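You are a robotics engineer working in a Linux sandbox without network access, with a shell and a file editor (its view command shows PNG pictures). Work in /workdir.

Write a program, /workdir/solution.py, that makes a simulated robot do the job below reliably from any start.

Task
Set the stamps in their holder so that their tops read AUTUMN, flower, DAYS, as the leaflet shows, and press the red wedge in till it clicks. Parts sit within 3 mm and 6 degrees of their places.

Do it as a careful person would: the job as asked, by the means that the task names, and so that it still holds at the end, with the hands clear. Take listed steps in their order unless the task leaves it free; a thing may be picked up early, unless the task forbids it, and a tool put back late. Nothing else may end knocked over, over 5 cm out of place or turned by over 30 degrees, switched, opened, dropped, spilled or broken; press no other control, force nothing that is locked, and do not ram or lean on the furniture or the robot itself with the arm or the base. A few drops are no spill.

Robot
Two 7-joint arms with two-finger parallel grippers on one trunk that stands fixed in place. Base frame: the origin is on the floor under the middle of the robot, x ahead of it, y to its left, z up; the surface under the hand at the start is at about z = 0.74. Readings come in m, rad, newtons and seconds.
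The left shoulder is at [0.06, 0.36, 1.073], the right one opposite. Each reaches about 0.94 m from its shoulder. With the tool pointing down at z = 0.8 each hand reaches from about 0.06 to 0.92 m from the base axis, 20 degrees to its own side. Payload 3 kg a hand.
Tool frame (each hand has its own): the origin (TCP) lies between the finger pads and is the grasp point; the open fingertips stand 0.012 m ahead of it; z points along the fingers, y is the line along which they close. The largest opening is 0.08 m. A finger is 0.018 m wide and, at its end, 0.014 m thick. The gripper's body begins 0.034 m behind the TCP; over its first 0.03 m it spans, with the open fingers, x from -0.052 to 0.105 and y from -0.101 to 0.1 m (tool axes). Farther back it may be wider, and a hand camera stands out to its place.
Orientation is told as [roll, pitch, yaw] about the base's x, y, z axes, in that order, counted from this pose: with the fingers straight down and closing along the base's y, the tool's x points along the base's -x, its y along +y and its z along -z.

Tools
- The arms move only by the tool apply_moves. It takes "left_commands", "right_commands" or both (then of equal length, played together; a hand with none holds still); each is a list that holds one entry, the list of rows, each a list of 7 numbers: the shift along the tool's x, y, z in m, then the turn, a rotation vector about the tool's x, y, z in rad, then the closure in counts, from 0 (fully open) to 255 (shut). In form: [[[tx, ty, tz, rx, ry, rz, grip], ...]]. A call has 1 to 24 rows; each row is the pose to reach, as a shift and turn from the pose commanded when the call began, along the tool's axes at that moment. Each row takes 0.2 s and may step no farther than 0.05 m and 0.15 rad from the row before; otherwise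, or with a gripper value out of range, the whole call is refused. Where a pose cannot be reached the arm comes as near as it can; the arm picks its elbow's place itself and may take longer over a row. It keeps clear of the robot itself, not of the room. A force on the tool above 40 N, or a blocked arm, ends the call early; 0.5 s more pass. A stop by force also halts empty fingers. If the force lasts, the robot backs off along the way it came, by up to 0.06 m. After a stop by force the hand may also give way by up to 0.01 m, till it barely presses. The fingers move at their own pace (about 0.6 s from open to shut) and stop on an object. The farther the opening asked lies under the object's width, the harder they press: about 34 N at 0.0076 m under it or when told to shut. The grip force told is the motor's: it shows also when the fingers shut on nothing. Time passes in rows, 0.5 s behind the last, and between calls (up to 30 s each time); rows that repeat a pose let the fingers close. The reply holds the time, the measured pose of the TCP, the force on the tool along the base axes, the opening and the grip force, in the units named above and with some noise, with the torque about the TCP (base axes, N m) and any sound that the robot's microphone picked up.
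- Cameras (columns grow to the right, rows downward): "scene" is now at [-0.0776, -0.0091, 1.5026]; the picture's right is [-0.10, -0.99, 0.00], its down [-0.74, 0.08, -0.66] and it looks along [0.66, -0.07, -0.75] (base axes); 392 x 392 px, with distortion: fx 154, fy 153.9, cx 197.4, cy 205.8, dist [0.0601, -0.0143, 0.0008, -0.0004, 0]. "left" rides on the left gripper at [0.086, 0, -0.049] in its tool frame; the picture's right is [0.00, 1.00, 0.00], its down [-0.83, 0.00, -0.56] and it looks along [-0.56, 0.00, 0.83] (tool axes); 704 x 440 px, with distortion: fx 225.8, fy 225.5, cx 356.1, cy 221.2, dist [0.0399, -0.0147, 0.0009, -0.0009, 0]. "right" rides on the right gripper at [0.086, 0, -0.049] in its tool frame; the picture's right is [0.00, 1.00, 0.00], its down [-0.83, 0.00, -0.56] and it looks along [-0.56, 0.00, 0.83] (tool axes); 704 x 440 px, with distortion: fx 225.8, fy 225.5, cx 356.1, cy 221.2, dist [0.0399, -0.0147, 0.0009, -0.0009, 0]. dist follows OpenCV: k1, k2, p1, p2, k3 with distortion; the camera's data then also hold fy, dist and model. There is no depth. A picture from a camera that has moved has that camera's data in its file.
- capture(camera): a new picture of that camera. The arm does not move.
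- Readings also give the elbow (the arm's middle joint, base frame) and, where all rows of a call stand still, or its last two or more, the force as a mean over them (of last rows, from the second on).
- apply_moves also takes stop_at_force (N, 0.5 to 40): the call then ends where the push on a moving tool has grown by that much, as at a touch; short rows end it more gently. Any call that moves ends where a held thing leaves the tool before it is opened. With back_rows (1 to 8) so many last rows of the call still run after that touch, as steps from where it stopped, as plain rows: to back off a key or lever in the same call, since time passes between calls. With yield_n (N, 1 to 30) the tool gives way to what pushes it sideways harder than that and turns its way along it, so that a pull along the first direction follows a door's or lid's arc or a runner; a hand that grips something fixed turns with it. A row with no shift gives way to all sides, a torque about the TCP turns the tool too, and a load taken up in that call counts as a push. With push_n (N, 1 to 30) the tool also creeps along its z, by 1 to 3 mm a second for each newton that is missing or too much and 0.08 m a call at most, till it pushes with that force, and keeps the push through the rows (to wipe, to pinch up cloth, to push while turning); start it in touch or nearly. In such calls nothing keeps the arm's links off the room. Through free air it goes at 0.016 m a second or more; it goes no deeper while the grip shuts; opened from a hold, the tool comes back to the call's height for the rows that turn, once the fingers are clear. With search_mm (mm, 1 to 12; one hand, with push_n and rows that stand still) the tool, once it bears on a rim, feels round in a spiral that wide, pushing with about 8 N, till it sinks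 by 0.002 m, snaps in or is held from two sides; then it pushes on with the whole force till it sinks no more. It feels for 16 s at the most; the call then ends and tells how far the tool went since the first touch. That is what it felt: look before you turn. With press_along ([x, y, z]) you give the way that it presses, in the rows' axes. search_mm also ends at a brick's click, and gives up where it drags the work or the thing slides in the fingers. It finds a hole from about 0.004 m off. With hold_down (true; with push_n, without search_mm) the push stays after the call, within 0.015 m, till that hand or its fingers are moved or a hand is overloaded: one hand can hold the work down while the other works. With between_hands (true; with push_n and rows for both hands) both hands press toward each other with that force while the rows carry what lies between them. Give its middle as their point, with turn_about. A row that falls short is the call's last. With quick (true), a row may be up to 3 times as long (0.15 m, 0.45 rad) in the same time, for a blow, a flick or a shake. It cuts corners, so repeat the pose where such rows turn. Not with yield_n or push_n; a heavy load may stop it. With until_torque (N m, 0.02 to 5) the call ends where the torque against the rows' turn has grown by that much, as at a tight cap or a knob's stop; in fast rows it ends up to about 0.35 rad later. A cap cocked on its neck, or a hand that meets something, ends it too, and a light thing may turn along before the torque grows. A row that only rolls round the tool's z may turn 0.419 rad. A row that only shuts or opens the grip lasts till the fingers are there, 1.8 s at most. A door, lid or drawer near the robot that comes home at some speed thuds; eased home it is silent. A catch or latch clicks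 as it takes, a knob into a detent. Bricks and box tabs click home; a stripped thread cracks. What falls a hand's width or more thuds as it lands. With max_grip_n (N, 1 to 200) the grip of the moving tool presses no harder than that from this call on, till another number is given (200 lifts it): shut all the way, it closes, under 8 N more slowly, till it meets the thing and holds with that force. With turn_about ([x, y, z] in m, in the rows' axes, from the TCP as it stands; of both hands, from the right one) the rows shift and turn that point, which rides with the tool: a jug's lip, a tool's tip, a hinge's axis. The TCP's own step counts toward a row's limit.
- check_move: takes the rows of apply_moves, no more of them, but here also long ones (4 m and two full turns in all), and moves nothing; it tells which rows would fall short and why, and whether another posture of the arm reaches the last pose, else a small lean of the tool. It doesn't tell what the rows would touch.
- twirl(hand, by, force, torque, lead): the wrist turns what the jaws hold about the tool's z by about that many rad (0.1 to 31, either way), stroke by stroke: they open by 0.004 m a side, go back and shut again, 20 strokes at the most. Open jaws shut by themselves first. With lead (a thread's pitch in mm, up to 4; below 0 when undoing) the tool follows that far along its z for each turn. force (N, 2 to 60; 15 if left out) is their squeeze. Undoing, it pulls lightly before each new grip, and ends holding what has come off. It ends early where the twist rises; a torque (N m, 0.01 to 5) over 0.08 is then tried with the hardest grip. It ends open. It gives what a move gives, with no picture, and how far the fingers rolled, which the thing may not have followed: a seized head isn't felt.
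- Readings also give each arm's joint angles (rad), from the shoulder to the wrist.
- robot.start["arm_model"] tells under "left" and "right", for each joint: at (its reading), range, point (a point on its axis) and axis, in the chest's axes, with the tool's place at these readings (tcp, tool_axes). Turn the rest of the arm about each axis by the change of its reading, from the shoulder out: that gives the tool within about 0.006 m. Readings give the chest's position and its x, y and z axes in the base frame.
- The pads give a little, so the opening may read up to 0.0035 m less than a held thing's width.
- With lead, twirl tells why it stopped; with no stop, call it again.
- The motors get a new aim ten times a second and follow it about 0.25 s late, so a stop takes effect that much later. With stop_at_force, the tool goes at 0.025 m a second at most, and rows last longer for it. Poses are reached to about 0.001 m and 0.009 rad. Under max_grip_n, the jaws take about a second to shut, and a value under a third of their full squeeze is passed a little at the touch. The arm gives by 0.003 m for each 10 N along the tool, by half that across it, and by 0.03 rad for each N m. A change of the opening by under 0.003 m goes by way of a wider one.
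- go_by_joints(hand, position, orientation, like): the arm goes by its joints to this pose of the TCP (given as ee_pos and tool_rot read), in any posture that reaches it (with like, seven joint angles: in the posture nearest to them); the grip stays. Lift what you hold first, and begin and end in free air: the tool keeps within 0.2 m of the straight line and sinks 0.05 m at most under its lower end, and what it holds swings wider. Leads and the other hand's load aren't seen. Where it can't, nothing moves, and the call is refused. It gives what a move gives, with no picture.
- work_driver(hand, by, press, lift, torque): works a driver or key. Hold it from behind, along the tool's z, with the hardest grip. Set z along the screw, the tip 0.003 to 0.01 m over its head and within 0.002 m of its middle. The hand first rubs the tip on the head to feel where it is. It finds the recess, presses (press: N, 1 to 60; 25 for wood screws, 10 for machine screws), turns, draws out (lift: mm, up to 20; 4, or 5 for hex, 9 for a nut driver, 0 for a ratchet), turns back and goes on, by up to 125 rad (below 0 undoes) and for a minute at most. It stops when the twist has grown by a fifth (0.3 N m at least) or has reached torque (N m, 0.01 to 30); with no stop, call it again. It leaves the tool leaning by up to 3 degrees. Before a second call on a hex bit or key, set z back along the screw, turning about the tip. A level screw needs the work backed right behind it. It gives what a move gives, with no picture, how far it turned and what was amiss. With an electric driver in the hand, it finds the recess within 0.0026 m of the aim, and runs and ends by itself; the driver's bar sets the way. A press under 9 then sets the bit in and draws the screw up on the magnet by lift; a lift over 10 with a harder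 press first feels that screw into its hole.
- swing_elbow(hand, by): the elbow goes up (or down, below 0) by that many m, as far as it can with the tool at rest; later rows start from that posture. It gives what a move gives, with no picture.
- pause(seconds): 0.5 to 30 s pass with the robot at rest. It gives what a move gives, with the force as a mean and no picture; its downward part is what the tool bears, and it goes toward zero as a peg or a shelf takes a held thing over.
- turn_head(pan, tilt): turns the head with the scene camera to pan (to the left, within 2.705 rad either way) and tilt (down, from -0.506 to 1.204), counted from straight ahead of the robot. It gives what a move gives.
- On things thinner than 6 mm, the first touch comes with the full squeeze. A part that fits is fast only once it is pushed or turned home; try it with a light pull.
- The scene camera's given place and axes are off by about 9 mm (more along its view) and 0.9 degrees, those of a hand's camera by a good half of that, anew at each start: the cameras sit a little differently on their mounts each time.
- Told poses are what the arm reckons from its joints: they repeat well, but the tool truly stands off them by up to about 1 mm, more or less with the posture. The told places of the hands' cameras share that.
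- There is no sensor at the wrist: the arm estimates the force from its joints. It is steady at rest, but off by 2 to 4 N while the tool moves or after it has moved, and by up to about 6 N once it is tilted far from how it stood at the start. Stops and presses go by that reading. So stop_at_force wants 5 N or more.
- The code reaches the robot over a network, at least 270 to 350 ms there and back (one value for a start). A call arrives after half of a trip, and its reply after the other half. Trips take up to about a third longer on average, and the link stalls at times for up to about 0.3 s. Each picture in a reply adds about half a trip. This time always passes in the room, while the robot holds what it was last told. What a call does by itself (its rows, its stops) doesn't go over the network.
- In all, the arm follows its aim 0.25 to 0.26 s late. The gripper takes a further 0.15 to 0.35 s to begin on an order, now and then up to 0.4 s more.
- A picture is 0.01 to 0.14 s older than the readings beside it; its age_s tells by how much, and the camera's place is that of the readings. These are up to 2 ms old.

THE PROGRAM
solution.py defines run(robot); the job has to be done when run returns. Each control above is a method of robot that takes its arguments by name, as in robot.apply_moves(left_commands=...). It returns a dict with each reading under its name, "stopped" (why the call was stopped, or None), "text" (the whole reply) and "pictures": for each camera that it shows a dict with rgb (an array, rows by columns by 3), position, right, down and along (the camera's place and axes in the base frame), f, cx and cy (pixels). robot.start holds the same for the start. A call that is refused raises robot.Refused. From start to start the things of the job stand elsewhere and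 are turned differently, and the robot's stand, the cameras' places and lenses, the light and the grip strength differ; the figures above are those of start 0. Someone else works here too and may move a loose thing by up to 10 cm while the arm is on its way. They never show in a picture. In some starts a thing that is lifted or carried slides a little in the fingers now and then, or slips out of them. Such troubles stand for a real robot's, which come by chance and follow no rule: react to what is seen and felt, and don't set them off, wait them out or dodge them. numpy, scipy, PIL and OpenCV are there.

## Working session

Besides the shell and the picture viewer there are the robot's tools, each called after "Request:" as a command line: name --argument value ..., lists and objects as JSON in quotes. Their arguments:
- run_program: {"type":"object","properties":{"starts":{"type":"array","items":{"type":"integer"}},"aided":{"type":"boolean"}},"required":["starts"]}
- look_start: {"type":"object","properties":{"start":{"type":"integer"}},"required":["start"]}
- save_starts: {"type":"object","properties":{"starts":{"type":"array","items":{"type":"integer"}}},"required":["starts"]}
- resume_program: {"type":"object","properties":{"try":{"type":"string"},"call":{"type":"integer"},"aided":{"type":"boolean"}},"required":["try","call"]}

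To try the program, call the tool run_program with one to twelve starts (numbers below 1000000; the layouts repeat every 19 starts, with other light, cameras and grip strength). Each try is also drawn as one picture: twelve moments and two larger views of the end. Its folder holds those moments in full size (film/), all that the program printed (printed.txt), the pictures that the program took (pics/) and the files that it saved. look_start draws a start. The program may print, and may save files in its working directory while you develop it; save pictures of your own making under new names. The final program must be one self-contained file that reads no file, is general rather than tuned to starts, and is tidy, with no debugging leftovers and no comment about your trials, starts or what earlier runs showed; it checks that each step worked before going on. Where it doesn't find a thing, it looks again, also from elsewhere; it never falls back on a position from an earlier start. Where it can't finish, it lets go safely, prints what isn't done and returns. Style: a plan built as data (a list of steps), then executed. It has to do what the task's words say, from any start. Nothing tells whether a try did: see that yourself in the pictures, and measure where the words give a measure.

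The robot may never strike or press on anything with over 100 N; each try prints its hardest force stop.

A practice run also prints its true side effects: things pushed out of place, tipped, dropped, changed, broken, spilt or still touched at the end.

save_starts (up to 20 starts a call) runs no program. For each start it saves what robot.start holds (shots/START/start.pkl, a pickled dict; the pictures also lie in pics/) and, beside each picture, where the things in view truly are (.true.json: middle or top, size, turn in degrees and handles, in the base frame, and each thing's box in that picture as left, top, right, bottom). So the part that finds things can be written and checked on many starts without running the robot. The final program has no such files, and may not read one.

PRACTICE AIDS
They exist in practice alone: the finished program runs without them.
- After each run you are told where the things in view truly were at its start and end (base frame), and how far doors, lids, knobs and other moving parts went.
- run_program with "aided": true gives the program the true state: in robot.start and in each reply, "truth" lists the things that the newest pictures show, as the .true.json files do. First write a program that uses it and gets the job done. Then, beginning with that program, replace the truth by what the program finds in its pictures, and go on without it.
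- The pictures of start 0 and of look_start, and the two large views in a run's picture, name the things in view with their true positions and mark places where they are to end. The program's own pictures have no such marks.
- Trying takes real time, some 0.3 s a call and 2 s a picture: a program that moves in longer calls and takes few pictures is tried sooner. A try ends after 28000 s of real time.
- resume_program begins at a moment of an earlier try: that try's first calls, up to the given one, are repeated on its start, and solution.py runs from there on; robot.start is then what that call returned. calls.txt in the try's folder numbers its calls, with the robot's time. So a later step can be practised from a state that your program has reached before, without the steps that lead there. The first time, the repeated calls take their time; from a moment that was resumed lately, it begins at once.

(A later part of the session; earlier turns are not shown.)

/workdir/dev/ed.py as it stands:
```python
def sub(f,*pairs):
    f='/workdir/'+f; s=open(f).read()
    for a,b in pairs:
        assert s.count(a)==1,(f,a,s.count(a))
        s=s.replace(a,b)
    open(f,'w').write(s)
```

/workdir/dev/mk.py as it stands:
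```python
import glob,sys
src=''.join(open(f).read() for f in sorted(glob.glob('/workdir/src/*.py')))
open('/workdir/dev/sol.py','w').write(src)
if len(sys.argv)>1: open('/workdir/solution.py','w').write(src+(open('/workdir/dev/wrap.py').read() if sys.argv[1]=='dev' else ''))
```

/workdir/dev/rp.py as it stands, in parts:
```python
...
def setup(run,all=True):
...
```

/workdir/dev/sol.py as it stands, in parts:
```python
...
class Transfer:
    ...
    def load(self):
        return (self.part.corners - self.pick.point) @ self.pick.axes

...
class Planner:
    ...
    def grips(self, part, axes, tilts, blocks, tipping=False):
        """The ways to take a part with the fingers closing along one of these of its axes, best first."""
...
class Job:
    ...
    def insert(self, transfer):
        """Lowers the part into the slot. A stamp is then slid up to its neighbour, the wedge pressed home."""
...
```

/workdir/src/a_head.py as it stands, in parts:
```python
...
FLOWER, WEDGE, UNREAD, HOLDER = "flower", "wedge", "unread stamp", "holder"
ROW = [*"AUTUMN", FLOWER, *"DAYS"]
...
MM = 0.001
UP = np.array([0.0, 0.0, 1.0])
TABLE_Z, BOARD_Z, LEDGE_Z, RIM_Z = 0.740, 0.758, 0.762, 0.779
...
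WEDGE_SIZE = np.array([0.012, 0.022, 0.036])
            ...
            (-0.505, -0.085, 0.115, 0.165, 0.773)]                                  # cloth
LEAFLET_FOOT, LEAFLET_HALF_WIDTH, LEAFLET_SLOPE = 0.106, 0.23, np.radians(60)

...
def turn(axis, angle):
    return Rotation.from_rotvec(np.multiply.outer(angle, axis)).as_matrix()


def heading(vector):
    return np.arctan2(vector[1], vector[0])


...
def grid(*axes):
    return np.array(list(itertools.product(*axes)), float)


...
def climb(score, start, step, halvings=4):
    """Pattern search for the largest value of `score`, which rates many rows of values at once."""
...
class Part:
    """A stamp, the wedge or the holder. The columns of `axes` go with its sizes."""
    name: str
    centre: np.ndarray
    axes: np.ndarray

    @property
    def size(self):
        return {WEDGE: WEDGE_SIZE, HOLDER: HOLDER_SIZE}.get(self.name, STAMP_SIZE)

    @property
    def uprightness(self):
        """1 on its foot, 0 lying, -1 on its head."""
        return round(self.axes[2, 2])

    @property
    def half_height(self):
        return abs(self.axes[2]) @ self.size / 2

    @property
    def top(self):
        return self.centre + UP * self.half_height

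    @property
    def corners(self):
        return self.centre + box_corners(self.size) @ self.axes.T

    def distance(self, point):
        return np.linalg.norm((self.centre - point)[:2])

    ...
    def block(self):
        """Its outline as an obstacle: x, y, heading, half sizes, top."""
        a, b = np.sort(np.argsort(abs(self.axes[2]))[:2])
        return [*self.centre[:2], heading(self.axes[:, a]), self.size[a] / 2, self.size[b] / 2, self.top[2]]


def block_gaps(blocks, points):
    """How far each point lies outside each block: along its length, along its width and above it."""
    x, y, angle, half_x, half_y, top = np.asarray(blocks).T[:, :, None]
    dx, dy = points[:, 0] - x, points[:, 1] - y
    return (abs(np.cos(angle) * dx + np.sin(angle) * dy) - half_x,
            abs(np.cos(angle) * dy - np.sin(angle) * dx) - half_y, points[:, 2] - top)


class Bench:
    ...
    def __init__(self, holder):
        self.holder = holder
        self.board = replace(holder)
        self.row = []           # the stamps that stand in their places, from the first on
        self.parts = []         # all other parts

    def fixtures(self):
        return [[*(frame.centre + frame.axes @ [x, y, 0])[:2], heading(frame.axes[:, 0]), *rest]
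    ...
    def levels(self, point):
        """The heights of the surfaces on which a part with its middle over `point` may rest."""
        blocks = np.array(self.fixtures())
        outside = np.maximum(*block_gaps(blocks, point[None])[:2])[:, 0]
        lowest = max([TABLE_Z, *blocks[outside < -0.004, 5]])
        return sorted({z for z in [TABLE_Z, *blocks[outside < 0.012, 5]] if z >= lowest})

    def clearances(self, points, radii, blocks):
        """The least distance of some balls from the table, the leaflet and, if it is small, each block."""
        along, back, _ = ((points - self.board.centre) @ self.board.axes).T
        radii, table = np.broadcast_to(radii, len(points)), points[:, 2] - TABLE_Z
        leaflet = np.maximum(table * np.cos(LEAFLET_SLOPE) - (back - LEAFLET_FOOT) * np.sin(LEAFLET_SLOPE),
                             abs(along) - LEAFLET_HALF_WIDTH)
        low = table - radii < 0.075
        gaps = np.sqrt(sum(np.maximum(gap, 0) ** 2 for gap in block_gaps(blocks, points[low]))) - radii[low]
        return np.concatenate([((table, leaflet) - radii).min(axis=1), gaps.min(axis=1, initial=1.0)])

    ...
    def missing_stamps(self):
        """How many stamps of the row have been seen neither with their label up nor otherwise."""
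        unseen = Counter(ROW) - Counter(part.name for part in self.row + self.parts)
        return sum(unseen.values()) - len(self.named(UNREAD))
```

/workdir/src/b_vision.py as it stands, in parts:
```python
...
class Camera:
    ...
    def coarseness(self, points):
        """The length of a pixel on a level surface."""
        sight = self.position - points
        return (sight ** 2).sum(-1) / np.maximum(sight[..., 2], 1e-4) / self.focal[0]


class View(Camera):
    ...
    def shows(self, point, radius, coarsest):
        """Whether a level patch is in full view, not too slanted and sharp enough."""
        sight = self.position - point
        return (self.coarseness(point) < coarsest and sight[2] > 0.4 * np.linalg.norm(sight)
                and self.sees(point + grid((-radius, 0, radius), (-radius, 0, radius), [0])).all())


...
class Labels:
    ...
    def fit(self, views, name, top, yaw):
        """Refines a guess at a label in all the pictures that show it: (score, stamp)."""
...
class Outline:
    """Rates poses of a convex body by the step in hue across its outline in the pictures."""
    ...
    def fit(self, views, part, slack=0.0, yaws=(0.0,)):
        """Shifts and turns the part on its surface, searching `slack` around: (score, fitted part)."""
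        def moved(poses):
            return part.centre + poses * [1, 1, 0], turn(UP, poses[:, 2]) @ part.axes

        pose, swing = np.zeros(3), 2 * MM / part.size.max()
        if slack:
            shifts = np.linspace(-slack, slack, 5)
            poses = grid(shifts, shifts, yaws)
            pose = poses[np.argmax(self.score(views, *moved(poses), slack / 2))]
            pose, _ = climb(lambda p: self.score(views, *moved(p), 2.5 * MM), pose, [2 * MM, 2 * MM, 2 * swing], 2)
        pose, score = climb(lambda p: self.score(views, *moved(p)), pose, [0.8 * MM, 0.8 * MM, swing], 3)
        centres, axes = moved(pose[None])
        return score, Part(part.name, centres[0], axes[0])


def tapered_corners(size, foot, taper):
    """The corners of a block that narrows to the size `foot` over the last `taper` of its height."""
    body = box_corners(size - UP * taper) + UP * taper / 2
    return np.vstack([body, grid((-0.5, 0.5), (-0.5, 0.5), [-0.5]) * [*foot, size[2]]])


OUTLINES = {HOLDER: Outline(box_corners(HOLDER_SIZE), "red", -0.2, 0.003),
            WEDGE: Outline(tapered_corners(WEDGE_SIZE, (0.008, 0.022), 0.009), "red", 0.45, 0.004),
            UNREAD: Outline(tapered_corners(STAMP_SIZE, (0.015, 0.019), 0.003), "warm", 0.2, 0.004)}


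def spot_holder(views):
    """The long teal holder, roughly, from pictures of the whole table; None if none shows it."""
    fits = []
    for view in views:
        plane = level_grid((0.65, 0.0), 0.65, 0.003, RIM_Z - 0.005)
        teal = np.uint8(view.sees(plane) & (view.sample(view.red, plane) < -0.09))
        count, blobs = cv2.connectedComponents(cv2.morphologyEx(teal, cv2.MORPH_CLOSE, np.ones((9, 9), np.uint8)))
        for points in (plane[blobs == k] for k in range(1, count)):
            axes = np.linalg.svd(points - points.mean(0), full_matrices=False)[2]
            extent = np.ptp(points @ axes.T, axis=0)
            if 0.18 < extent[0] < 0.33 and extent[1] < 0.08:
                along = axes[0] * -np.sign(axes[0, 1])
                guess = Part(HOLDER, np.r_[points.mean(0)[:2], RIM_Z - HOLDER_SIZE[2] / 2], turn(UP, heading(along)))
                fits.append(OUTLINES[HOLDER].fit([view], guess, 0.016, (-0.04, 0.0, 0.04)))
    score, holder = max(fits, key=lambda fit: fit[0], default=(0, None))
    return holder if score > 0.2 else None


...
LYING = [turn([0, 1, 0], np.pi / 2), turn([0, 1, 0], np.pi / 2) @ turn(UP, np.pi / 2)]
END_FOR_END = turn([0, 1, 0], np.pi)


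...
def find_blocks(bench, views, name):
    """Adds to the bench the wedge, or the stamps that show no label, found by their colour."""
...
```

```bash
cd /workdir && sed -n '340,368p' runs/011_start46/log.txt | cut -c1-200; grep -h "^ROW" runs/011*/log.txt | sed 's/\[[-0-9.]*, /[/g'
```

```text
    #322 536s r n11 p[753.2, -85.5, 851.6] r[0.0, 0.0, 90.0] f[0.3, 0.8, 0.5] w21.3 q4,7=1.251,-0.815 
    #323 pic 55 {'camera': 'right'}
    #324 537s r n1 p[753.4, -91.5, 852.6] r[0.0, -0.0, 90.0] f[-0.2, -0.2, 1.2] w21.3 q4,7=1.267,-0.826 
    #325 541s r n13 F p[754.4, -92.3, 795.4] r[0.0, 0.0, 90.0] f[0.1, -0.2, 1.9] w21.3 q4,7=1.232,-0.819 {'stopped': 'touch'}
    #326 542s r n3 F p[754.0, -82.7, 795.3] r[0.0, 0.0, 90.0] f[1.3, -5.2, 0.4] w21.3 q4,7=1.21,-0.81 
    #327 545s r n1 p[753.6, -79.8, 795.5] r[0.0, 0.0, 90.0] f[1.0, -0.3, 0.5] w31.5 q4,7=1.204,-0.808 
    #328 546s r n2 p[753.7, -80.2, 851.6] r[-0.0, 0.0, 90.0] f[0.4, -0.4, 0.4] w31.5 q4,7=1.241,-0.815 
    #329 pic 56 {'camera': 'right'}
  holder holder [753.5, -19.8, 768.5] yaw -90 up 1 [true holder err [-1.5, -0.8, 0.5] yaw -90.0 tilt 0]
  seated 9: Y [754.2, -87.5, 780.0] yaw -88 up 1 [true Y err [-0.8, 0.5, 0.0] yaw -88.0 tilt 0]
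ADVANCE 10 S t=546
  choose S [799.0, -219.9, 776.0] yaw 168 up 1 [true S err [-1.0, 0.1, 0.0] yaw 168.0 tilt 0] -> SLOT right pick [798.0, -219.7, 792.0] -12/0 put [753.7, -105.4, 796.0] 90/0 w0.022 cost 3.5
    #332 549s r n1 p[753.8, -80.1, 851.5] r[-0.0, 0.0, 90.0] f[0.9, 0.0, 0.9] w36.3 q4,7=1.239,-0.815 
    #333 553s r n14 p[798.6, -219.1, 848.5] r[0.0, 0.0, -12.0] f[-0.5, 0.0, 0.1] w36.3 q4,7=1.234,0.672 
    #334 pic 57 {'camera': 'right'}
  choose S [799.3, -219.9, 776.0] yaw 168 up 1 [true S err [-0.7, 0.1, 0.0] yaw 168.0 tilt 0] -> SLOT right pick [798.3, -219.7, 792.0] -12/0 put [753.7, -105.4, 796.0] 90/0 w0.022 cost 3.2
    #337 555s r n1 p[798.4, -219.1, 848.1] r[0.0, 0.0, -11.0] f[-0.8, 0.6, 0.6] w36.3 q4,7=1.234,0.67 
    #338 559s r n12 F p[798.5, -219.3, 791.6] r[0.0, 0.0, -11.0] f[0.0, -0.2, 1.8] w36.3 q4,7=1.203,0.672 
    #339 560s r n1 p[798.4, -219.3, 791.9] r[0.0, 0.0, -11.0] f[0.1, -0.5, 1.8] w21.3 q4,7=1.204,0.672 
    #340 564s r n17 p[753.3, -104.5, 851.0] r[0.0, 0.0, 90.0] f[0.5, -1.3, 1.5] w21.3 q4,7=1.3,-0.831 
    #341 pic 58 {'camera': 'right'}
    #342 566s r n1 p[753.7, -110.7, 851.4] r[-0.0, 0.0, 90.0] f[0.6, 0.0, 1.4] w21.3 q4,7=1.312,-0.834 
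    #343 570s r n13 F p[754.2, -111.6, 798.9] r[-0.0, 0.0, 90.0] f[-0.2, -0.5, 1.7] w21.3 q4,7=1.286,-0.824 {'stopped': 'touch'}
    #344 571s r n3 F p[754.4, -101.5, 799.4] r[0.0, 0.0, 90.0] f[1.3, -3.6, 0.6] w21.3 q4,7=1.26,-0.822 
    #345 573s r n1 p[753.8, -99.2, 798.8] r[0.0, 0.0, 90.0] f[1.2, -0.8, 0.6] w31.5 q4,7=1.257,-0.82 
    #346 574s r n2 p[754.3, -99.6, 854.5] r[0.0, 0.0, 90.0] f[1.3, -0.4, 0.1] w31.5 q4,7=1.283,-0.833 
    #347 pic 59 {'camera': 'right'}
  holder holder [754.0, -19.8, 768.5] yaw -90 up 1 [true holder err [-1.0, -0.8, 0.5] yaw -90.0 tilt 0]
  seated 10: S [754.0, -105.5, 780.0] yaw -90 up 1 [true S err [-1.0, 0.5, 0.0] yaw -89.0 tilt 0]
ROW A[1.5] U[1.4] T[1.4] U[1.4] M[1.2] N[1.3] flower[1.3] D[-1.0] A[-1.1] Y[-1.5] S[-2.1]
ROW A[0.2] U[0.1] T[0.2] U[0.1] M[0.1] N[-0.2] flower[-0.2] D[0.0] A[-0.1] Y[-0.2] S[-2.5]
ROW A[0.5] U[0.4] T[0.4] U[0.3] M[0.2] N[1.3] flower[1.3] D[0.1] A[-0.1] Y[-0.3] S[-0.9]
ROW A[1.7] U[1.7] T[1.7] U[1.8] M[1.9] N[0.4] flower[0.1] D[0.2] A[-0.2] Y[-1.4] S[-3.0]
ROW A[0.2] U[0.2] T[0.2] U[0.1] M[-0.0] N[-0.3] flower[-0.3] D[-0.8] A[-1.0] Y[-1.3] S[-3.1]
ROW A[1.3] U[1.3] T[1.3] U[1.4] M[1.2] N[1.2] flower[1.0] D[1.0] A[0.9] Y[0.9] S[0.2]
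ROW A[0.4] U[0.3] T[0.2] U[0.1] M[-0.0] N[0.3] flower[0.3] D[0.3] A[0.0] Y[-1.0] S[-1.3]
ROW A[0.4] U[0.3] T[0.2] U[0.2] M[0.1] N[0.3] flower[-0.5] D[0.2] A[-0.0] Y[-0.4] S[-0.9]
ROW A[0.1] U[-0.0] T[-0.0] U[0.1] M[0.1] N[0.0] flower[0.0] D[0.1] A[-0.1] Y[-0.2] S[-2.0]
ROW A[2.6] U[2.3] T[2.1] U[1.8] M[1.5] N[-0.5] flower[-0.6] D[0.0] A[0.4] Y[0.2] S[-0.2]
ROW A[1.5] U[1.3] T[1.1] U[1.0] M[0.7] N[0.9] flower[0.8] D[0.3] A[0.1] Y[-0.4] S[-1.9]
```

```bash
cd /workdir && grep "lost\|no grip" runs/01[01]*/log.txt runs/008*/log.txt | cut -c1-200; for r in 25 47 54 56; do echo $r; grep -A16 STOCK runs/011_start$r/log.txt | grep -c STOCK; done; cat runs/011_start25/calls.txt | head -5; ls runs/011_start25
```

```text
runs/010_start21/log.txt:  lost A [731.7, 227.8, 780.0] yaw -89 up 1 [true A err [-1.3, -4.2, 4.0] yaw -91.0 tilt 0]
runs/010_start21/log.txt:  lost A [731.7, 227.8, 780.0] yaw -89 up 1 [true A err [-1.3, -3.2, 4.0] yaw -90.0 tilt 0]
runs/010_start21/log.txt:  lost A [731.7, 227.8, 780.0] yaw -89 up 1 [true A err [-1.3, -4.2, 4.0] yaw -90.0 tilt 0]
runs/010_start21/log.txt:  lost A [731.7, 227.8, 780.0] yaw -89 up 1 [true A err [-1.3, -3.2, 4.0] yaw -90.0 tilt 0]
runs/010_start21/log.txt:  lost A [731.7, 227.8, 780.0] yaw -89 up 1 [true A err [-3.3, -4.2, 4.0] yaw -90.0 tilt 0]
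runs/010_start21/log.txt:  lost A [731.7, 227.8, 780.0] yaw -89 up 1 [true A err [-1.3, -3.2, 4.0] yaw -90.0 tilt 0]
runs/010_start21/log.txt:  lost A [731.7, 227.8, 780.0] yaw -89 up 1 [true A err [-1.3, -4.2, 4.0] yaw -90.0 tilt 0]
runs/010_start21/log.txt:  lost A [731.7, 227.8, 780.0] yaw -89 up 1 [true A err [-1.3, -3.2, 4.0] yaw -90.0 tilt 0]
runs/010_start21/log.txt:  lost A [731.7, 227.8, 780.0] yaw -89 up 1 [true A err [-1.3, -4.2, 4.0] yaw -89.0 tilt 0]
runs/010_start21/log.txt:  lost A [731.7, 227.8, 780.0] yaw -89 up 1 [true A err [-1.3, -3.2, 4.0] yaw -90.0 tilt 0]
runs/010_start21/log.txt:  lost A [731.7, 227.8, 780.0] yaw -89 up 1 [true A err [-1.3, -3.2, 4.0] yaw -90.0 tilt 0]
runs/010_start21/log.txt:  lost A [731.7, 227.8, 780.0] yaw -89 up 1 [true A err [-1.3, -3.2, 4.0] yaw -90.0 tilt 0]
runs/010_start21/log.txt:  lost A [731.7, 227.8, 780.0] yaw -89 up 1 [true A err [-1.3, -3.2, 4.0] yaw -90.0 tilt 0]
runs/010_start23/log.txt:  lost A [782.6, 128.3, 780.0] yaw -90 up 1 [true A err [-1.4, -3.7, 4.0] yaw -89.0 tilt 0]
runs/010_start23/log.txt:  lost A [782.6, 128.3, 780.0] yaw -90 up 1 [true A err [-1.4, -1.7, 4.0] yaw -90.0 tilt 0]
runs/010_start23/log.txt:  lost A [782.6, 128.3, 780.0] yaw -90 up 1 [true A err [-0.4, -2.7, 4.0] yaw -90.0 tilt 0]
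runs/010_start23/log.txt:  lost A [782.6, 128.3, 780.0] yaw -90 up 1 [true A err [-0.4, -1.7, 4.0] yaw -90.0 tilt 0]
runs/010_start23/log.txt:  lost A [782.6, 128.3, 780.0] yaw -90 up 1 [true A err [-1.4, -1.7, 4.0] yaw -90.0 tilt 0]
runs/010_start23/log.txt:  lost A [782.6, 128.3, 780.0] yaw -90 up 1 [true A err [-0.4, -1.7, 4.0] yaw -89.0 tilt 0]
runs/010_start23/log.txt:  lost A [781.7, 128.3, 780.0] yaw -90 up 1 [true A err [-1.3, -1.7, 4.0] yaw -90.0 tilt 0]
runs/010_start23/log.txt:  lost A [781.7, 128.3, 780.0] yaw -90 up 1 [true A err [-1.3, -2.7, 4.0] yaw -90.0 tilt 0]
runs/010_start23/log.txt:  lost A [781.7, 128.3, 780.0] yaw -90 up 1 [true A err [-2.3, -2.7, 4.0] yaw -90.0 tilt 0]
runs/010_start23/log.txt:  lost A [781.7, 128.3, 780.0] yaw -90 up 1 [true A err [-1.3, -3.7, 4.0] yaw -90.0 tilt 0]
runs/010_start33/log.txt:  lost unread stamp [416.2, 70.3, 751.0] yaw -115 up 0 [true Y err [62.2, 68.3, 0.0] yaw -115.0 tilt 90]
runs/011_start42/log.txt:  lost Y [588.6, -316.5, 758.0] yaw -14 up 1 [true Y err [6.6, -4.5, -18.0] yaw -14.0 tilt 0]
runs/011_start42/log.txt:  lost D [600.8, 43.5, 776.0] yaw -143 up 1 [true D err [3.8, 3.5, -4.0] yaw -146.0 tilt 0]
runs/011_start42/log.txt:  lost Y [569.8, 22.3, 776.0] yaw -145 up 1 [true Y err [2.8, 2.3, -4.0] yaw -146.0 tilt 0]
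runs/011_start42/log.txt:  lost wedge [539.0, 0.0, 776.0] yaw -133 up -1 [true wedge err [1.0, 0.0, -7.0] yaw -145.0 tilt 0]
runs/011_start42/log.txt:  lost N [634.4, 59.8, 776.0] yaw -146 up 1 [true N err [7.4, -0.2, -4.0] yaw -146.0 tilt 0]
runs/011_start42/log.txt:  lost flower [614.0, 48.7, 776.0] yaw 34 up 1 [true flower err [2.0, -1.3, -4.0] yaw 34.0 tilt 0]
runs/011_start42/log.txt:  lost D [595.2, 44.3, 776.0] yaw -146 up 1 [true D err [-1.8, 4.3, -4.0] yaw -146.0 tilt 0]
runs/011_start56/log.txt:  lost E [684.3, 291.7, 776.0] yaw -97 up 1 [true N err [-3.7, -33.3, 0.0] yaw -89.0 tilt 0]
runs/008_start19/log.txt:  lost U [537.5, -50.7, 776.0] yaw -150 up 1 [true T err [-74.5, 39.3, 0.0] yaw -39.0 tilt 0]
runs/008_start19/log.txt:  lost A [779.5, 281.4, 776.0] yaw 69 up 1 [true M err [8.5, 39.4, 0.0] yaw 151.0 tilt 0]
runs/008_start19/log.txt:  lost T [611.7, -91.2, 776.0] yaw -39 up 1 [true wedge err [-51.3, -16.2, 0.0] yaw -121.0 tilt 0]
runs/008_start19/log.txt:  lost M [617.2, 39.9, 776.0] yaw -90 up 1 [true A err [77.2, -0.1, 0.0] yaw 0.0 tilt 0]
runs/008_start19/log.txt:  lost N [826.0, -111.8, 776.0] yaw 147 up 1 [true Y err [8.0, 78.2, 0.0] yaw 89.0 tilt 0]
runs/008_start19/log.txt:  lost flower [539.8, -141.3, 776.0] yaw -180 up 1 [true D err [0.8, -91.3, 0.0] yaw 0.0 tilt 0]
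runs/008_start19/log.txt:  lost D [539.7, -50.0, 776.0] yaw -0 up 1 [true A err [-0.3, -90.0, 0.0] yaw 0.0 tilt 0]
runs/008_start19/log.txt:  lost U [785.7, -286.5, 776.0] yaw -60 up 1 [true S err [0.7, -54.5, 0.0] yaw -163.0 tilt 0]
runs/008_start19/log.txt:  lost A [540.8, 40.0, 776.0] yaw 0 up 1 [true Y err [-78.2, 30.0, 0.0] yaw -180.0 tilt 0]
runs/008_start19/log.txt:  lost Y [619.2, 9.3, 776.0] yaw -180 up 1 [true wedge err [-43.8, 84.3, 0.0] yaw -121.0 tilt 0]
runs/008_start20/log.txt:  lost U [538.9, -172.1, 776.0] yaw 0 up 1 [true U err [5.9, 79.9, 0.0] yaw 26.0 tilt 0]
runs/008_start20/log.txt:  lost M [644.9, -31.9, 776.0] yaw -147 up 1 [true wedge err [58.9, -43.9, 0.0] yaw 68.0 tilt 0]
runs/008_start20/log.txt:  lost N [696.6, -77.0, 776.0] yaw 137 up 1 [true R err [6.6, 93.0, 0.0] yaw -81.0 tilt 0]
runs/008_start20/log.txt:  lost A [539.7, 69.6, 776.0] yaw -90 up 1 [true O err [-40.3, -60.4, 0.0] yaw -104.0 tilt 0]
runs/008_start20/log.txt:  lost D [671.3, 64.8, 776.0] yaw -177 up 1 [true U err [-83.7, 4.8, -4.0] yaw -90.0 tilt 0]
runs/008_start20/log.txt:  lost Y [555.9, -79.7, 776.0] yaw -9 up 1 [true wedge err [-30.1, -91.7, 0.0] yaw 68.0 tilt 0]
runs/008_start20/log.txt:  lost S [638.7, -49.5, 776.0] yaw 148 up 1 [true wedge err [52.7, -61.5, 0.0] yaw 68.0 tilt 0]
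runs/008_start22/log.txt:  lost U [588.4, 62.1, 776.0] yaw 180 up 1 [true M err [75.4, 14.1, 25.0] yaw -80.0 tilt 90]
runs/008_start22/log.txt:  lost A [690.7, -4.4, 776.0] yaw -52 up 1 [true flower err [-32.3, -49.4, 0.0] yaw -69.0 tilt 0]
runs/008_start22/log.txt:  lost T [610.8, -206.2, 776.0] yaw -154 up 1 [true U err [21.8, -118.2, -51.0] yaw 180.0 tilt 0]
runs/008_start22/log.txt:  lost flower [723.8, 46.4, 776.0] yaw 111 up 1 [true N err [-82.2, 9.4, -4.0] yaw 91.0 tilt 0]
runs/008_start22/log.txt:  lost U [589.4, -87.9, 776.0] yaw 180 up 1 [true Y err [52.4, -68.9, 18.0] yaw 90.0 tilt 0]
runs/008_start22/log.txt:  lost M [588.5, 61.8, 776.0] yaw -180 up 1 [true Y err [51.5, 80.8, 18.0] yaw 90.0 tilt 0]
runs/008_start24/log.txt:  lost A [586.6, 12.8, 776.0] yaw -90 up 1 [true O err [-43.4, -67.2, 0.0] yaw -104.0 tilt 0]
runs/008_start24/log.txt:  lost A [650.0, 12.9, 776.0] yaw -90 up 1 [true A err [60.0, 0.9, 0.0] yaw -90.0 tilt 0]
runs/008_start24/log.txt:  lost A [588.5, 12.5, 776.0] yaw -89 up 1 [true O err [-41.5, -67.5, 0.0] yaw -104.0 tilt 0]
runs/008_start24/log.txt:  lost A [803.6, 19.1, 780.0] yaw -90 up 1 [true A err [-0.4, -5.9, 0.0] yaw -90.0 tilt 0]
runs/008_start24/log.txt:  lost A [649.2, 12.2, 776.0] yaw -89 up 1 [true A err [59.2, 0.2, 0.0] yaw -90.0 tilt 0]
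runs/008_start24/log.txt:  lost A [803.7, 19.1, 780.0] yaw -90 up 1 [true A err [-0.3, -4.9, 0.0] yaw -90.0 tilt 0]
runs/008_start24/log.txt:  lost A [588.9, 12.1, 776.0] yaw -89 up 1 [true O err [-41.1, -67.9, 0.0] yaw -104.0 tilt 0]
runs/008_start24/log.txt:  lost A [649.6, 12.6, 776.0] yaw -90 up 1 [true A err [59.6, 0.6, 0.0] yaw -90.0 tilt 0]
runs/008_start24/log.txt:  lost A [804.1, 19.1, 780.0] yaw -90 up 1 [true A err [-1.9, -5.9, 0.0] yaw -90.0 tilt 0]
runs/008_start24/log.txt:  lost A [589.1, 12.9, 776.0] yaw -89 up 1 [true O err [-40.9, -67.1, 0.0] yaw -104.0 tilt 0]
runs/008_start24/log.txt:  lost A [803.9, 19.1, 780.0] yaw -90 up 1 [true A err [-1.1, -5.9, 0.0] yaw -90.0 tilt 0]
runs/008_start30/log.txt:  lost U [600.0, 50.5, 776.0] yaw -90 up 1 [true U err [69.0, 1.5, 0.0] yaw 3.0 tilt 0]
runs/008_start30/log.txt:  lost T [615.9, 122.8, 776.0] yaw 66 up 1 [true M err [26.9, -37.2, 0.0] yaw -103.0 tilt 0]
runs/008_start30/log.txt:  lost N [538.6, -158.1, 776.0] yaw -0 up 1 [true wedge err [-9.4, -81.1, 0.0] yaw -163.0 tilt 0]
runs/008_start30/log.txt:  lost U [600.0, 51.9, 776.0] yaw -90 up 1 [true S err [62.0, -41.1, 0.0] yaw 57.0 tilt 0]
runs/008_start30/log.txt:  lost M [589.7, 160.4, 776.0] yaw -102 up 1 [true O err [9.7, -69.6, 0.0] yaw -104.0 tilt 0]
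runs/008_start30/log.txt:  lost A [591.6, 298.9, 776.0] yaw 172 up 1 [true A err [38.6, -29.1, 0.0] yaw 113.0 tilt 0]
runs/008_start30/log.txt:  lost flower [620.6, -70.0, 776.0] yaw 90 up 1 [true R err [-69.4, -0.0, 0.0] yaw -81.0 tilt 0]
runs/008_start30/log.txt:  lost D [620.4, 51.3, 776.0] yaw -90 up 1 [true S err [82.4, -41.7, 0.0] yaw 57.0 tilt 0]
runs/008_start30/log.txt:  lost A [540.7, -158.1, 776.0] yaw -150 up 1 [true wedge err [-7.3, -81.1, 0.0] yaw -163.0 tilt 0]
runs/008_start30/log.txt:  lost Y [797.4, -72.9, 776.0] yaw 171 up 1 [true S err [42.4, -67.9, -4.0] yaw -90.0 tilt 0]
runs/008_start37/log.txt:  lost U [672.7, 55.7, 776.0] yaw 46 up 1 [true S err [67.7, -4.3, 0.0] yaw 43.0 tilt 0]
runs/008_start37/log.txt:  lost T [595.1, -6.0, 776.0] yaw 159 up 1 [true Y err [-12.9, 53.0, 0.0] yaw -2.0 tilt 0]
runs/008_start37/log.txt:  lost M [685.0, -34.0, 776.0] yaw -159 up 1 [true Y err [77.0, 25.0, 0.0] yaw -2.0 tilt 0]
runs/008_start37/log.txt:  lost D [652.5, -56.1, 776.0] yaw -178 up 1 [true Y err [44.5, 2.9, 0.0] yaw -2.0 tilt 0]
runs/008_start37/log.txt:  lost A [587.1, -0.1, 776.0] yaw -30 up 1 [true Y err [-20.9, 58.9, 0.0] yaw -2.0 tilt 0]
runs/008_start37/log.txt:  lost flower [589.0, 120.2, 776.0] yaw -30 up 1 [true S err [-16.0, 60.2, 0.0] yaw 43.0 tilt 0]
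25
1
47
4
54
3
56
2
1 3.0 s apply_moves
2 5.3 s apply_moves
3 5.6 s capture
4 7.7 s apply_moves
5 8.0 s capture
calls.txt
film
film.png
log.txt
pics
printed.txt
rec.pkl
solution.py
```

```bash
cd /workdir && cat > dev/w8.py <<'E'
# unexplained jumps of things in the truth
import sys,glob,pickle,numpy as np
for d in sorted(sum([glob.glob('/workdir/runs/%s*'%a) for a in sys.argv[1:]],[])):
    try: rec=pickle.load(open(d+'/rec.pkl','rb'))
    except: continue
    last={}; grips=[]
    seen=[]
    for n,(m,kw,rep) in enumerate(rec):
        for h in ('left','right'):
            if m=='apply_moves' and h+'_commands' in kw and kw[h+'_commands'][0][-1][6]==255: grips.append(np.array(rep[h+'_ee_pos']))
        if m in('capture','start'):
            for t in rep.get('truth') or []:
                if not t['name'].startswith(('letter','flower','lock','stamp holder')): continue
                c=np.array(t['centre']); same=[s for s in seen if s[0]==t['name']]
                if any(np.linalg.norm(s[1]-c)<.004 for s in same): continue
                limit=2 if t['name'] in('letter a stamp','letter u stamp') else 1
                near=min([np.linalg.norm((g-c)[:2]) for g in grips[-8:]],default=1)
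                if len(same)>=limit and near>.02: print(d.split('/')[-1],n,t['name'],'->',t['centre'],'tilt',t['tilt'],'from',[s[1].tolist() for s in same][-2:])
                seen.append((t['name'],c))
E
python3 dev/w8.py 007 008 010 011 | grep -v start42 | cut -c1-200
```

```text
010_start29 99 letter u stamp -> [0.806, -0.178, 0.769] tilt 90 from [[0.755, 0.208, 0.836], [0.755, 0.21, 0.78]]
010_start33 291 letter y stamp -> [0.354, 0.002, 0.751] tilt 90 from [[0.415, 0.07, 0.751]]
011_start40 583 locking wedge -> [0.455, 0.173, 0.757] tilt 134 from [[0.49, 0.13, 0.828], [0.489, 0.131, 0.764]]
011_start46 242 letter d stamp -> [0.552, 0.043, 0.776] tilt 0 from [[0.624, -0.077, 0.776]]
011_start47 154 letter m stamp -> [0.565, -0.041, 0.776] tilt 0 from [[0.599, -0.055, 0.776]]
011_start54 43 letter a stamp -> [0.653, 0.313, 0.767] tilt 90 from [[0.636, 0.326, 0.776], [0.484, 0.117, 0.776]]
011_start54 275 letter a stamp -> [0.58, 0.187, 0.767] tilt 90 from [[0.706, 0.128, 0.836], [0.706, 0.128, 0.78]]
011_start55 194 letter n stamp -> [0.511, 0.173, 0.767] tilt 90 from [[0.493, 0.199, 0.776]]
```

```bash
cd /workdir && cat > dev/w9.py <<'E'
import sys,glob,pickle; sys.path.insert(0,'/workdir/dev')
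from rp import *
R=[]
for d in sorted(glob.glob('/workdir/runs/011*/rec.pkl')):
    rec=pickle.load(open(d,'rb')); M=[(kw,rep) for m,kw,rep in rec if m=='apply_moves']
    # a move followed by a standing call of the same hand shows how much it still settled
    for (k0,r0),(k1,r1) in zip(M,M[1:]):
        h='left' if 'left_commands' in k0 else 'right'
        if h+'_commands' not in k1 or r0['stopped'] or 'stop_at_force' in k0: continue
        a=np.array(k0[h+'_commands'][0]); b=np.array(k1[h+'_commands'][0])
        if len(b)>1 or np.linalg.norm(b[0,:3])>.0005: continue
        last=np.linalg.norm(a[-1,:3]-(a[-2,:3] if len(a)>1 else 0))
        R.append((last,np.linalg.norm(np.array(r0[h+'_ee_pos'])-r1[h+'_ee_pos']),len(a)))
R=np.array(R)
for lo in np.arange(0,.05,.01):
    s=R[(R[:,0]>=lo)&(R[:,0]<lo+.01)]
    if len(s): print(lo,len(s),np.percentile(s[:,1]*1000,[50,90,99,100]).round(1))
E
python3 dev/w9.py; grep -h " n[12] p" runs/011*/log.txt | awk '{print $2}' | wc -l; python3 - <<'E'
import pickle
rec=pickle.load(open('/workdir/runs/011_start47/rec.pkl','rb'))
for i in (376,377,378): print(rec[i][1], rec[i][2]['text'][:420].replace('\n',' | '))
E
```

```text
0.0 94 [0.3 0.8 1.7 2.1]
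0.01 30 [0.4 1.  2.  2.2]
0.02 107 [0.4 0.8 1.7 2. ]
0.03 39 [0.7 1.4 1.7 1.8]
1349
{'right_commands': [[[0.0, 0.0, 0.0, 4.930547067263758e-19, 0.0, -2.903093928859073e-16, 155]]]} clock: 619.2 | left_ee_pos: [0.349, 0.4987, 1.0009] | left_tool_rot: [0.005, 0.0, 0.002] | left_ft_force: [-1.7, -0.7, 0.6] | left_mean force: [-1.61, -0.73, -0.06] | left_wrist_torque: [0.19, -0.24, 0.19] | left_width: 0.0273 | left_grasp_force: 0.0 | left_joint angles: [-1.145, -0.82, 0.731, 2.833, 0.59, 1.061, -0.908] | left_elbow: [0.0322, 0.1648, 1.333] | right_ee_pos: [0.7049, -0.1748, 0.798] | right_tool_rot: [-0.002, 0.003, 1.574]
{'right_commands': [[[6.425312177602841e-05, -1.676163969922329e-05, -0.02793608595348252, -0.0005999963290066483, -4.999620542949778e-19, -1.3799942212466708e-06, 155], [0.00012850624355205682, -3.352327939844658e-05, -0.05587217190696504, -0.0005999963290066483, -4.999620542949778e-19, -1.3799942212466708e-06, 155]]]} clock: 620.4 | left_ee_pos: [0.3492, 0.4988, 1.0008] | left_tool_rot: [0.005, 0.0, 0.002] | left_ft_force: [-0.8, -1.0, 1.5] | left_wrist_torque: [0.2, -0.24, 0.19] | left_width: 0.0273 | left_grasp_force: 0.0 | left_joint angles: [-1.145, -0.82, 0.731, 2.833, 0.59, 1.061, -0.908] | left_elbow: [0.0322, 0.1648, 1.333] | right_ee_pos: [0.7043, -0.1751, 0.8474] | right_tool_rot: [-0.002, 0.003, 1.574] | right_ft_force: [-0.2, 2.0, -2.2] | rig
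{'right_commands': [[[2.5026623575188383e-05, -1.6684354540606852e-05, -0.008342166147397433, -0.0019999820000060026, 1.0347846109998096e-18, -5.999975999114276e-06, 155]]]} clock: 621.5 | left_ee_pos: [0.349, 0.4987, 1.001] | left_tool_rot: [0.005, -0.002, 0.002] | left_ft_force: [1.7, -0.5, 0.4] | left_wrist_torque: [0.12, 0.01, 0.17] | left_width: 0.0273 | left_grasp_force: 0.0 | left_joint angles: [-1.145, -0.82, 0.731, 2.833, 0.59, 1.061, -0.908] | left_elbow: [0.0322, 0.1648, 1.333] | right_ee_pos: [0.7044, -0.1751, 0.8557] | right_tool_rot: [0.0, 0.003, 1.574] | right_ft_force: [-0.7, 0.9, -1.8] | right_
```

```bash
cd /workdir && cp -r src /tmp/src_v11 && python3 - <<'E'
import sys; sys.path.insert(0,'dev')
from ed import sub
sub('src/a_head.py',
('''    @property
    def half_height(self):''','''    @property
    def leans(self):
        return abs(self.axes[2]).max() < 0.99

    @property
    def stands(self):
        return self.uprightness == 1 and not self.leans

    @property
    def half_height(self):'''),
('''        a, b = np.sort(np.argsort(abs(self.axes[2]))[:2])
        return [*self.centre[:2], heading(self.axes[:, a]), self.size[a] / 2, self.size[b] / 2, self.top[2]]
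''','''        angle = heading(self.axes[:, np.argmin(abs(self.axes[2]))])
        return [*self.centre[:2], angle, *(abs(turn(UP, -angle) @ self.axes) @ self.size / 2)[:2], self.top[2]]
'''),
('''        self.parts = []         # all other parts
''','''        self.parts = []         # all other parts
        self.spares = []        # the stamps that aren't needed, as they stood at first
'''),
('''        """How many stamps of the row have been seen neither with their label up nor otherwise."""
        unseen = Counter(ROW) - Counter(part.name for part in self.row + self.parts)
''','''        """How many stamps have been seen neither with their label up nor otherwise."""
        unseen = Counter(ROW + [spare.name for spare in self.spares])
        unseen -= Counter(part.name for part in self.row + self.parts)
'''),
("LEAFLET_SLOPE = 0.106, 0.23,","LEAFLET_SLOPE = 0.106, 0.25,"),
)
sub('src/b_vision.py',
('''        centres, axes = moved(pose[None])
        return score, Part(part.name, centres[0], axes[0])
''','''        centres, axes = moved(pose[None])
        return score, Part(part.name, centres[0], axes[0])

    def fit_leaning(self, views, part, level):
        """The part as it rests on that surface with only an edge, which runs along its present y."""
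        def posed(poses):
            axes = turn(UP, poses[:, 2]) @ turn([0, 1, 0], poses[:, 3]) @ part.axes
            return np.c_[part.centre[:2] + poses[:, :2], level + abs(axes[:, 2]) @ part.size / 2], axes

        shifts = np.linspace(-0.012, 0.012, 7)
        poses = grid(shifts, shifts, np.radians(range(0, 360, 20)), np.radians([20, 45, 70]))
        pose = poses[np.argmax(self.score(views, *posed(poses), 4 * MM))]
        pose, _ = climb(lambda p: self.score(views, *posed(p), 2.5 * MM), pose, [2 * MM, 2 * MM, 0.1, 0.12], 2)
        pose, score = climb(lambda p: self.score(views, *posed(p)), pose, [0.8 * MM, 0.8 * MM, 0.05, 0.06], 3)
        centres, axes = posed(pose[None])
        return score, Part(part.name, centres[0], axes[0])
'''),
('''            WEDGE: Outline(tapered_corners(WEDGE_SIZE, (0.008, 0.022), 0.009), "red", 0.45, 0.004),
''','''            WEDGE: Outline(tapered_corners(WEDGE_SIZE - MM, (0.0045, 0.021), 0.010), "red", 0.45, 0.004),
'''),
('''END_FOR_END = turn([0, 1, 0], np.pi)
''','''EDGES_ALONG_Y = [np.eye(3), turn(UP, np.pi / 2), turn([1, 0, 0], np.pi / 2)]
END_FOR_END = turn([0, 1, 0], np.pi)
'''),
('''    fits = []
    for level, axes in itertools.product(bench.levels(point) if views else [], [np.eye(3)] + LYING):
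        guess = Part(name, point, axes)
        guess.centre = np.r_[point[:2], level + guess.half_height]
        fits.append(OUTLINES[name].fit(views, guess, 0.008, np.radians(range(0, 180, 20))))
    return max(fits, key=lambda fit: fit[0], default=(0.0, None))
''','''    fits = []
    for level in bench.levels(point) if views else []:
        for axes in [np.eye(3)] + LYING:
            guess = Part(name, point, axes)
            guess.centre = np.r_[point[:2], level + guess.half_height]
            fits.append(OUTLINES[name].fit(views, guess, 0.008, np.radians(range(0, 180, 20))))
        for axes in EDGES_ALONG_Y:
            score, part = OUTLINES[name].fit_leaning(views, Part(name, point, axes), level)
            fits += [(score - 0.05, part)] if part.leans and bench.could_prop(part) else []
    return max(fits, key=lambda fit: fit[0], default=(0.0, None))
'''),
)
sub('src/a_head.py',
('''    def clearances(self, points, radii, blocks):''','''    def could_prop(self, part):
        """Whether something higher than what it rests on is near enough for that part to lean on."""
        others = [other for other in self.parts if other.distance(part.centre) < 0.012]
        blocks = self.blocks(*others)
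        blocks = blocks[blocks[:, 5] > part.corners[:, 2].min() + 0.003]
        return np.maximum(*block_gaps(blocks, part.corners)[:2]).min() < 0.006

    def clearances(self, points, radii, blocks):'''))
E
python3 dev/mk.py; cat > dev/x1.py <<'E'
import sys,time; sys.path.insert(0,'/workdir/dev')
from rp import *
rec,P,bench,L=setup('011_start40')
ps=[p for p in P if p['n']>583]; print(len(ps)); c=np.array([0.455,0.173,0.757])
print([t for p in ps for t in p['truth'] if 'wedge' in t['name']][0])
views=[p['view'] for p in ps][:13]
t0=time.time(); vs=sorted((v for v in views if v.shows(c,.006,3*MM)),key=lambda v:v.coarseness(c))[:5]; print([round(v.coarseness(c)*1000,1) for v in vs])
for axes in EDGES_ALONG_Y:
    s,p=OUTLINES[WEDGE].fit_leaning(vs,Part(WEDGE,c+[.004,.003,0],axes),TABLE_Z); print(round(s,3),p.centre.round(4),p.axes[2].round(2),np.degrees(p.block()[2]))
for axes in [np.eye(3)]+LYING:
    g=Part(WEDGE,c,axes); g.centre=np.r_[c[:2],TABLE_Z+g.half_height]; print(OUTLINES[WEDGE].fit(vs,g,.008,np.radians(range(0,180,20)))[0])
print(time.time()-t0)
find_blocks(bench,views,WEDGE); print(bench.parts,time.time()-t0)
E
python3 dev/x1.py
```

```text
26
{'name': 'locking wedge', 'centre': [0.455, 0.173, 0.757], 'size': [0.012, 0.022, 0.036], 'yaw': -1.0, 'tilt': 134, 'foot_top_z': [0.74, 0.774]}
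[np.float64(1.1), np.float64(1.3), np.float64(2.2), np.float64(2.3), np.float64(2.3)]
0.564 [0.4536 0.1716 0.7563] [-0.76  0.    0.65] 88.56760551217295
0.239 [0.4524 0.174  0.7604] [-0.    0.72  0.7 ] 54.959857877815985
0.274 [0.4524 0.1668 0.7522] [-0.67  0.74  0.  ] -62.83802756086471
0.22048109194801774
0.22782895161269634
0.2501062762503495
1.8142037391662598
[Part(name='wedge', centre=array([0.45356044, 0.17159278, 0.75628706]), axes=array([[ 0.65193189,  0.0249974 ,  0.75786538],
       [-0.01630169,  0.99968752, -0.01895058],
       [-0.75810228,  0.        ,  0.65213567]]))] 7.20603084564209
```

```bash
cd /workdir && diff -rq src /tmp/src_v11; grep -n "def could_prop\|def leans\|def stands\|spares" src/*.py; grep -n "fit_leaning" src/*.py; ls -la /tmp/i1.pkl /tmp/W.pkl
```

```text
Files src/a_head.py and /tmp/src_v11/a_head.py differ
Files src/b_vision.py and /tmp/src_v11/b_vision.py differ
src/a_head.py:133:    def leans(self):
src/a_head.py:137:    def stands(self):
src/a_head.py:181:        self.spares = []        # the stamps that aren't needed, as they stood at first
src/a_head.py:202:    def could_prop(self, part):
src/a_head.py:246:        unseen = Counter(ROW + [spare.name for spare in self.spares])
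src/b_vision.py:277:    def fit_leaning(self, views, part, level):
src/b_vision.py:358:            score, part = OUTLINES[name].fit_leaning(views, Part(name, point, axes), level)
-rw-r--r-- 1 agent agent 644404687 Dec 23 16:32 /tmp/W.pkl
-rw-r--r-- 1 agent agent 418865524 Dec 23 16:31 /tmp/i1.pkl
```

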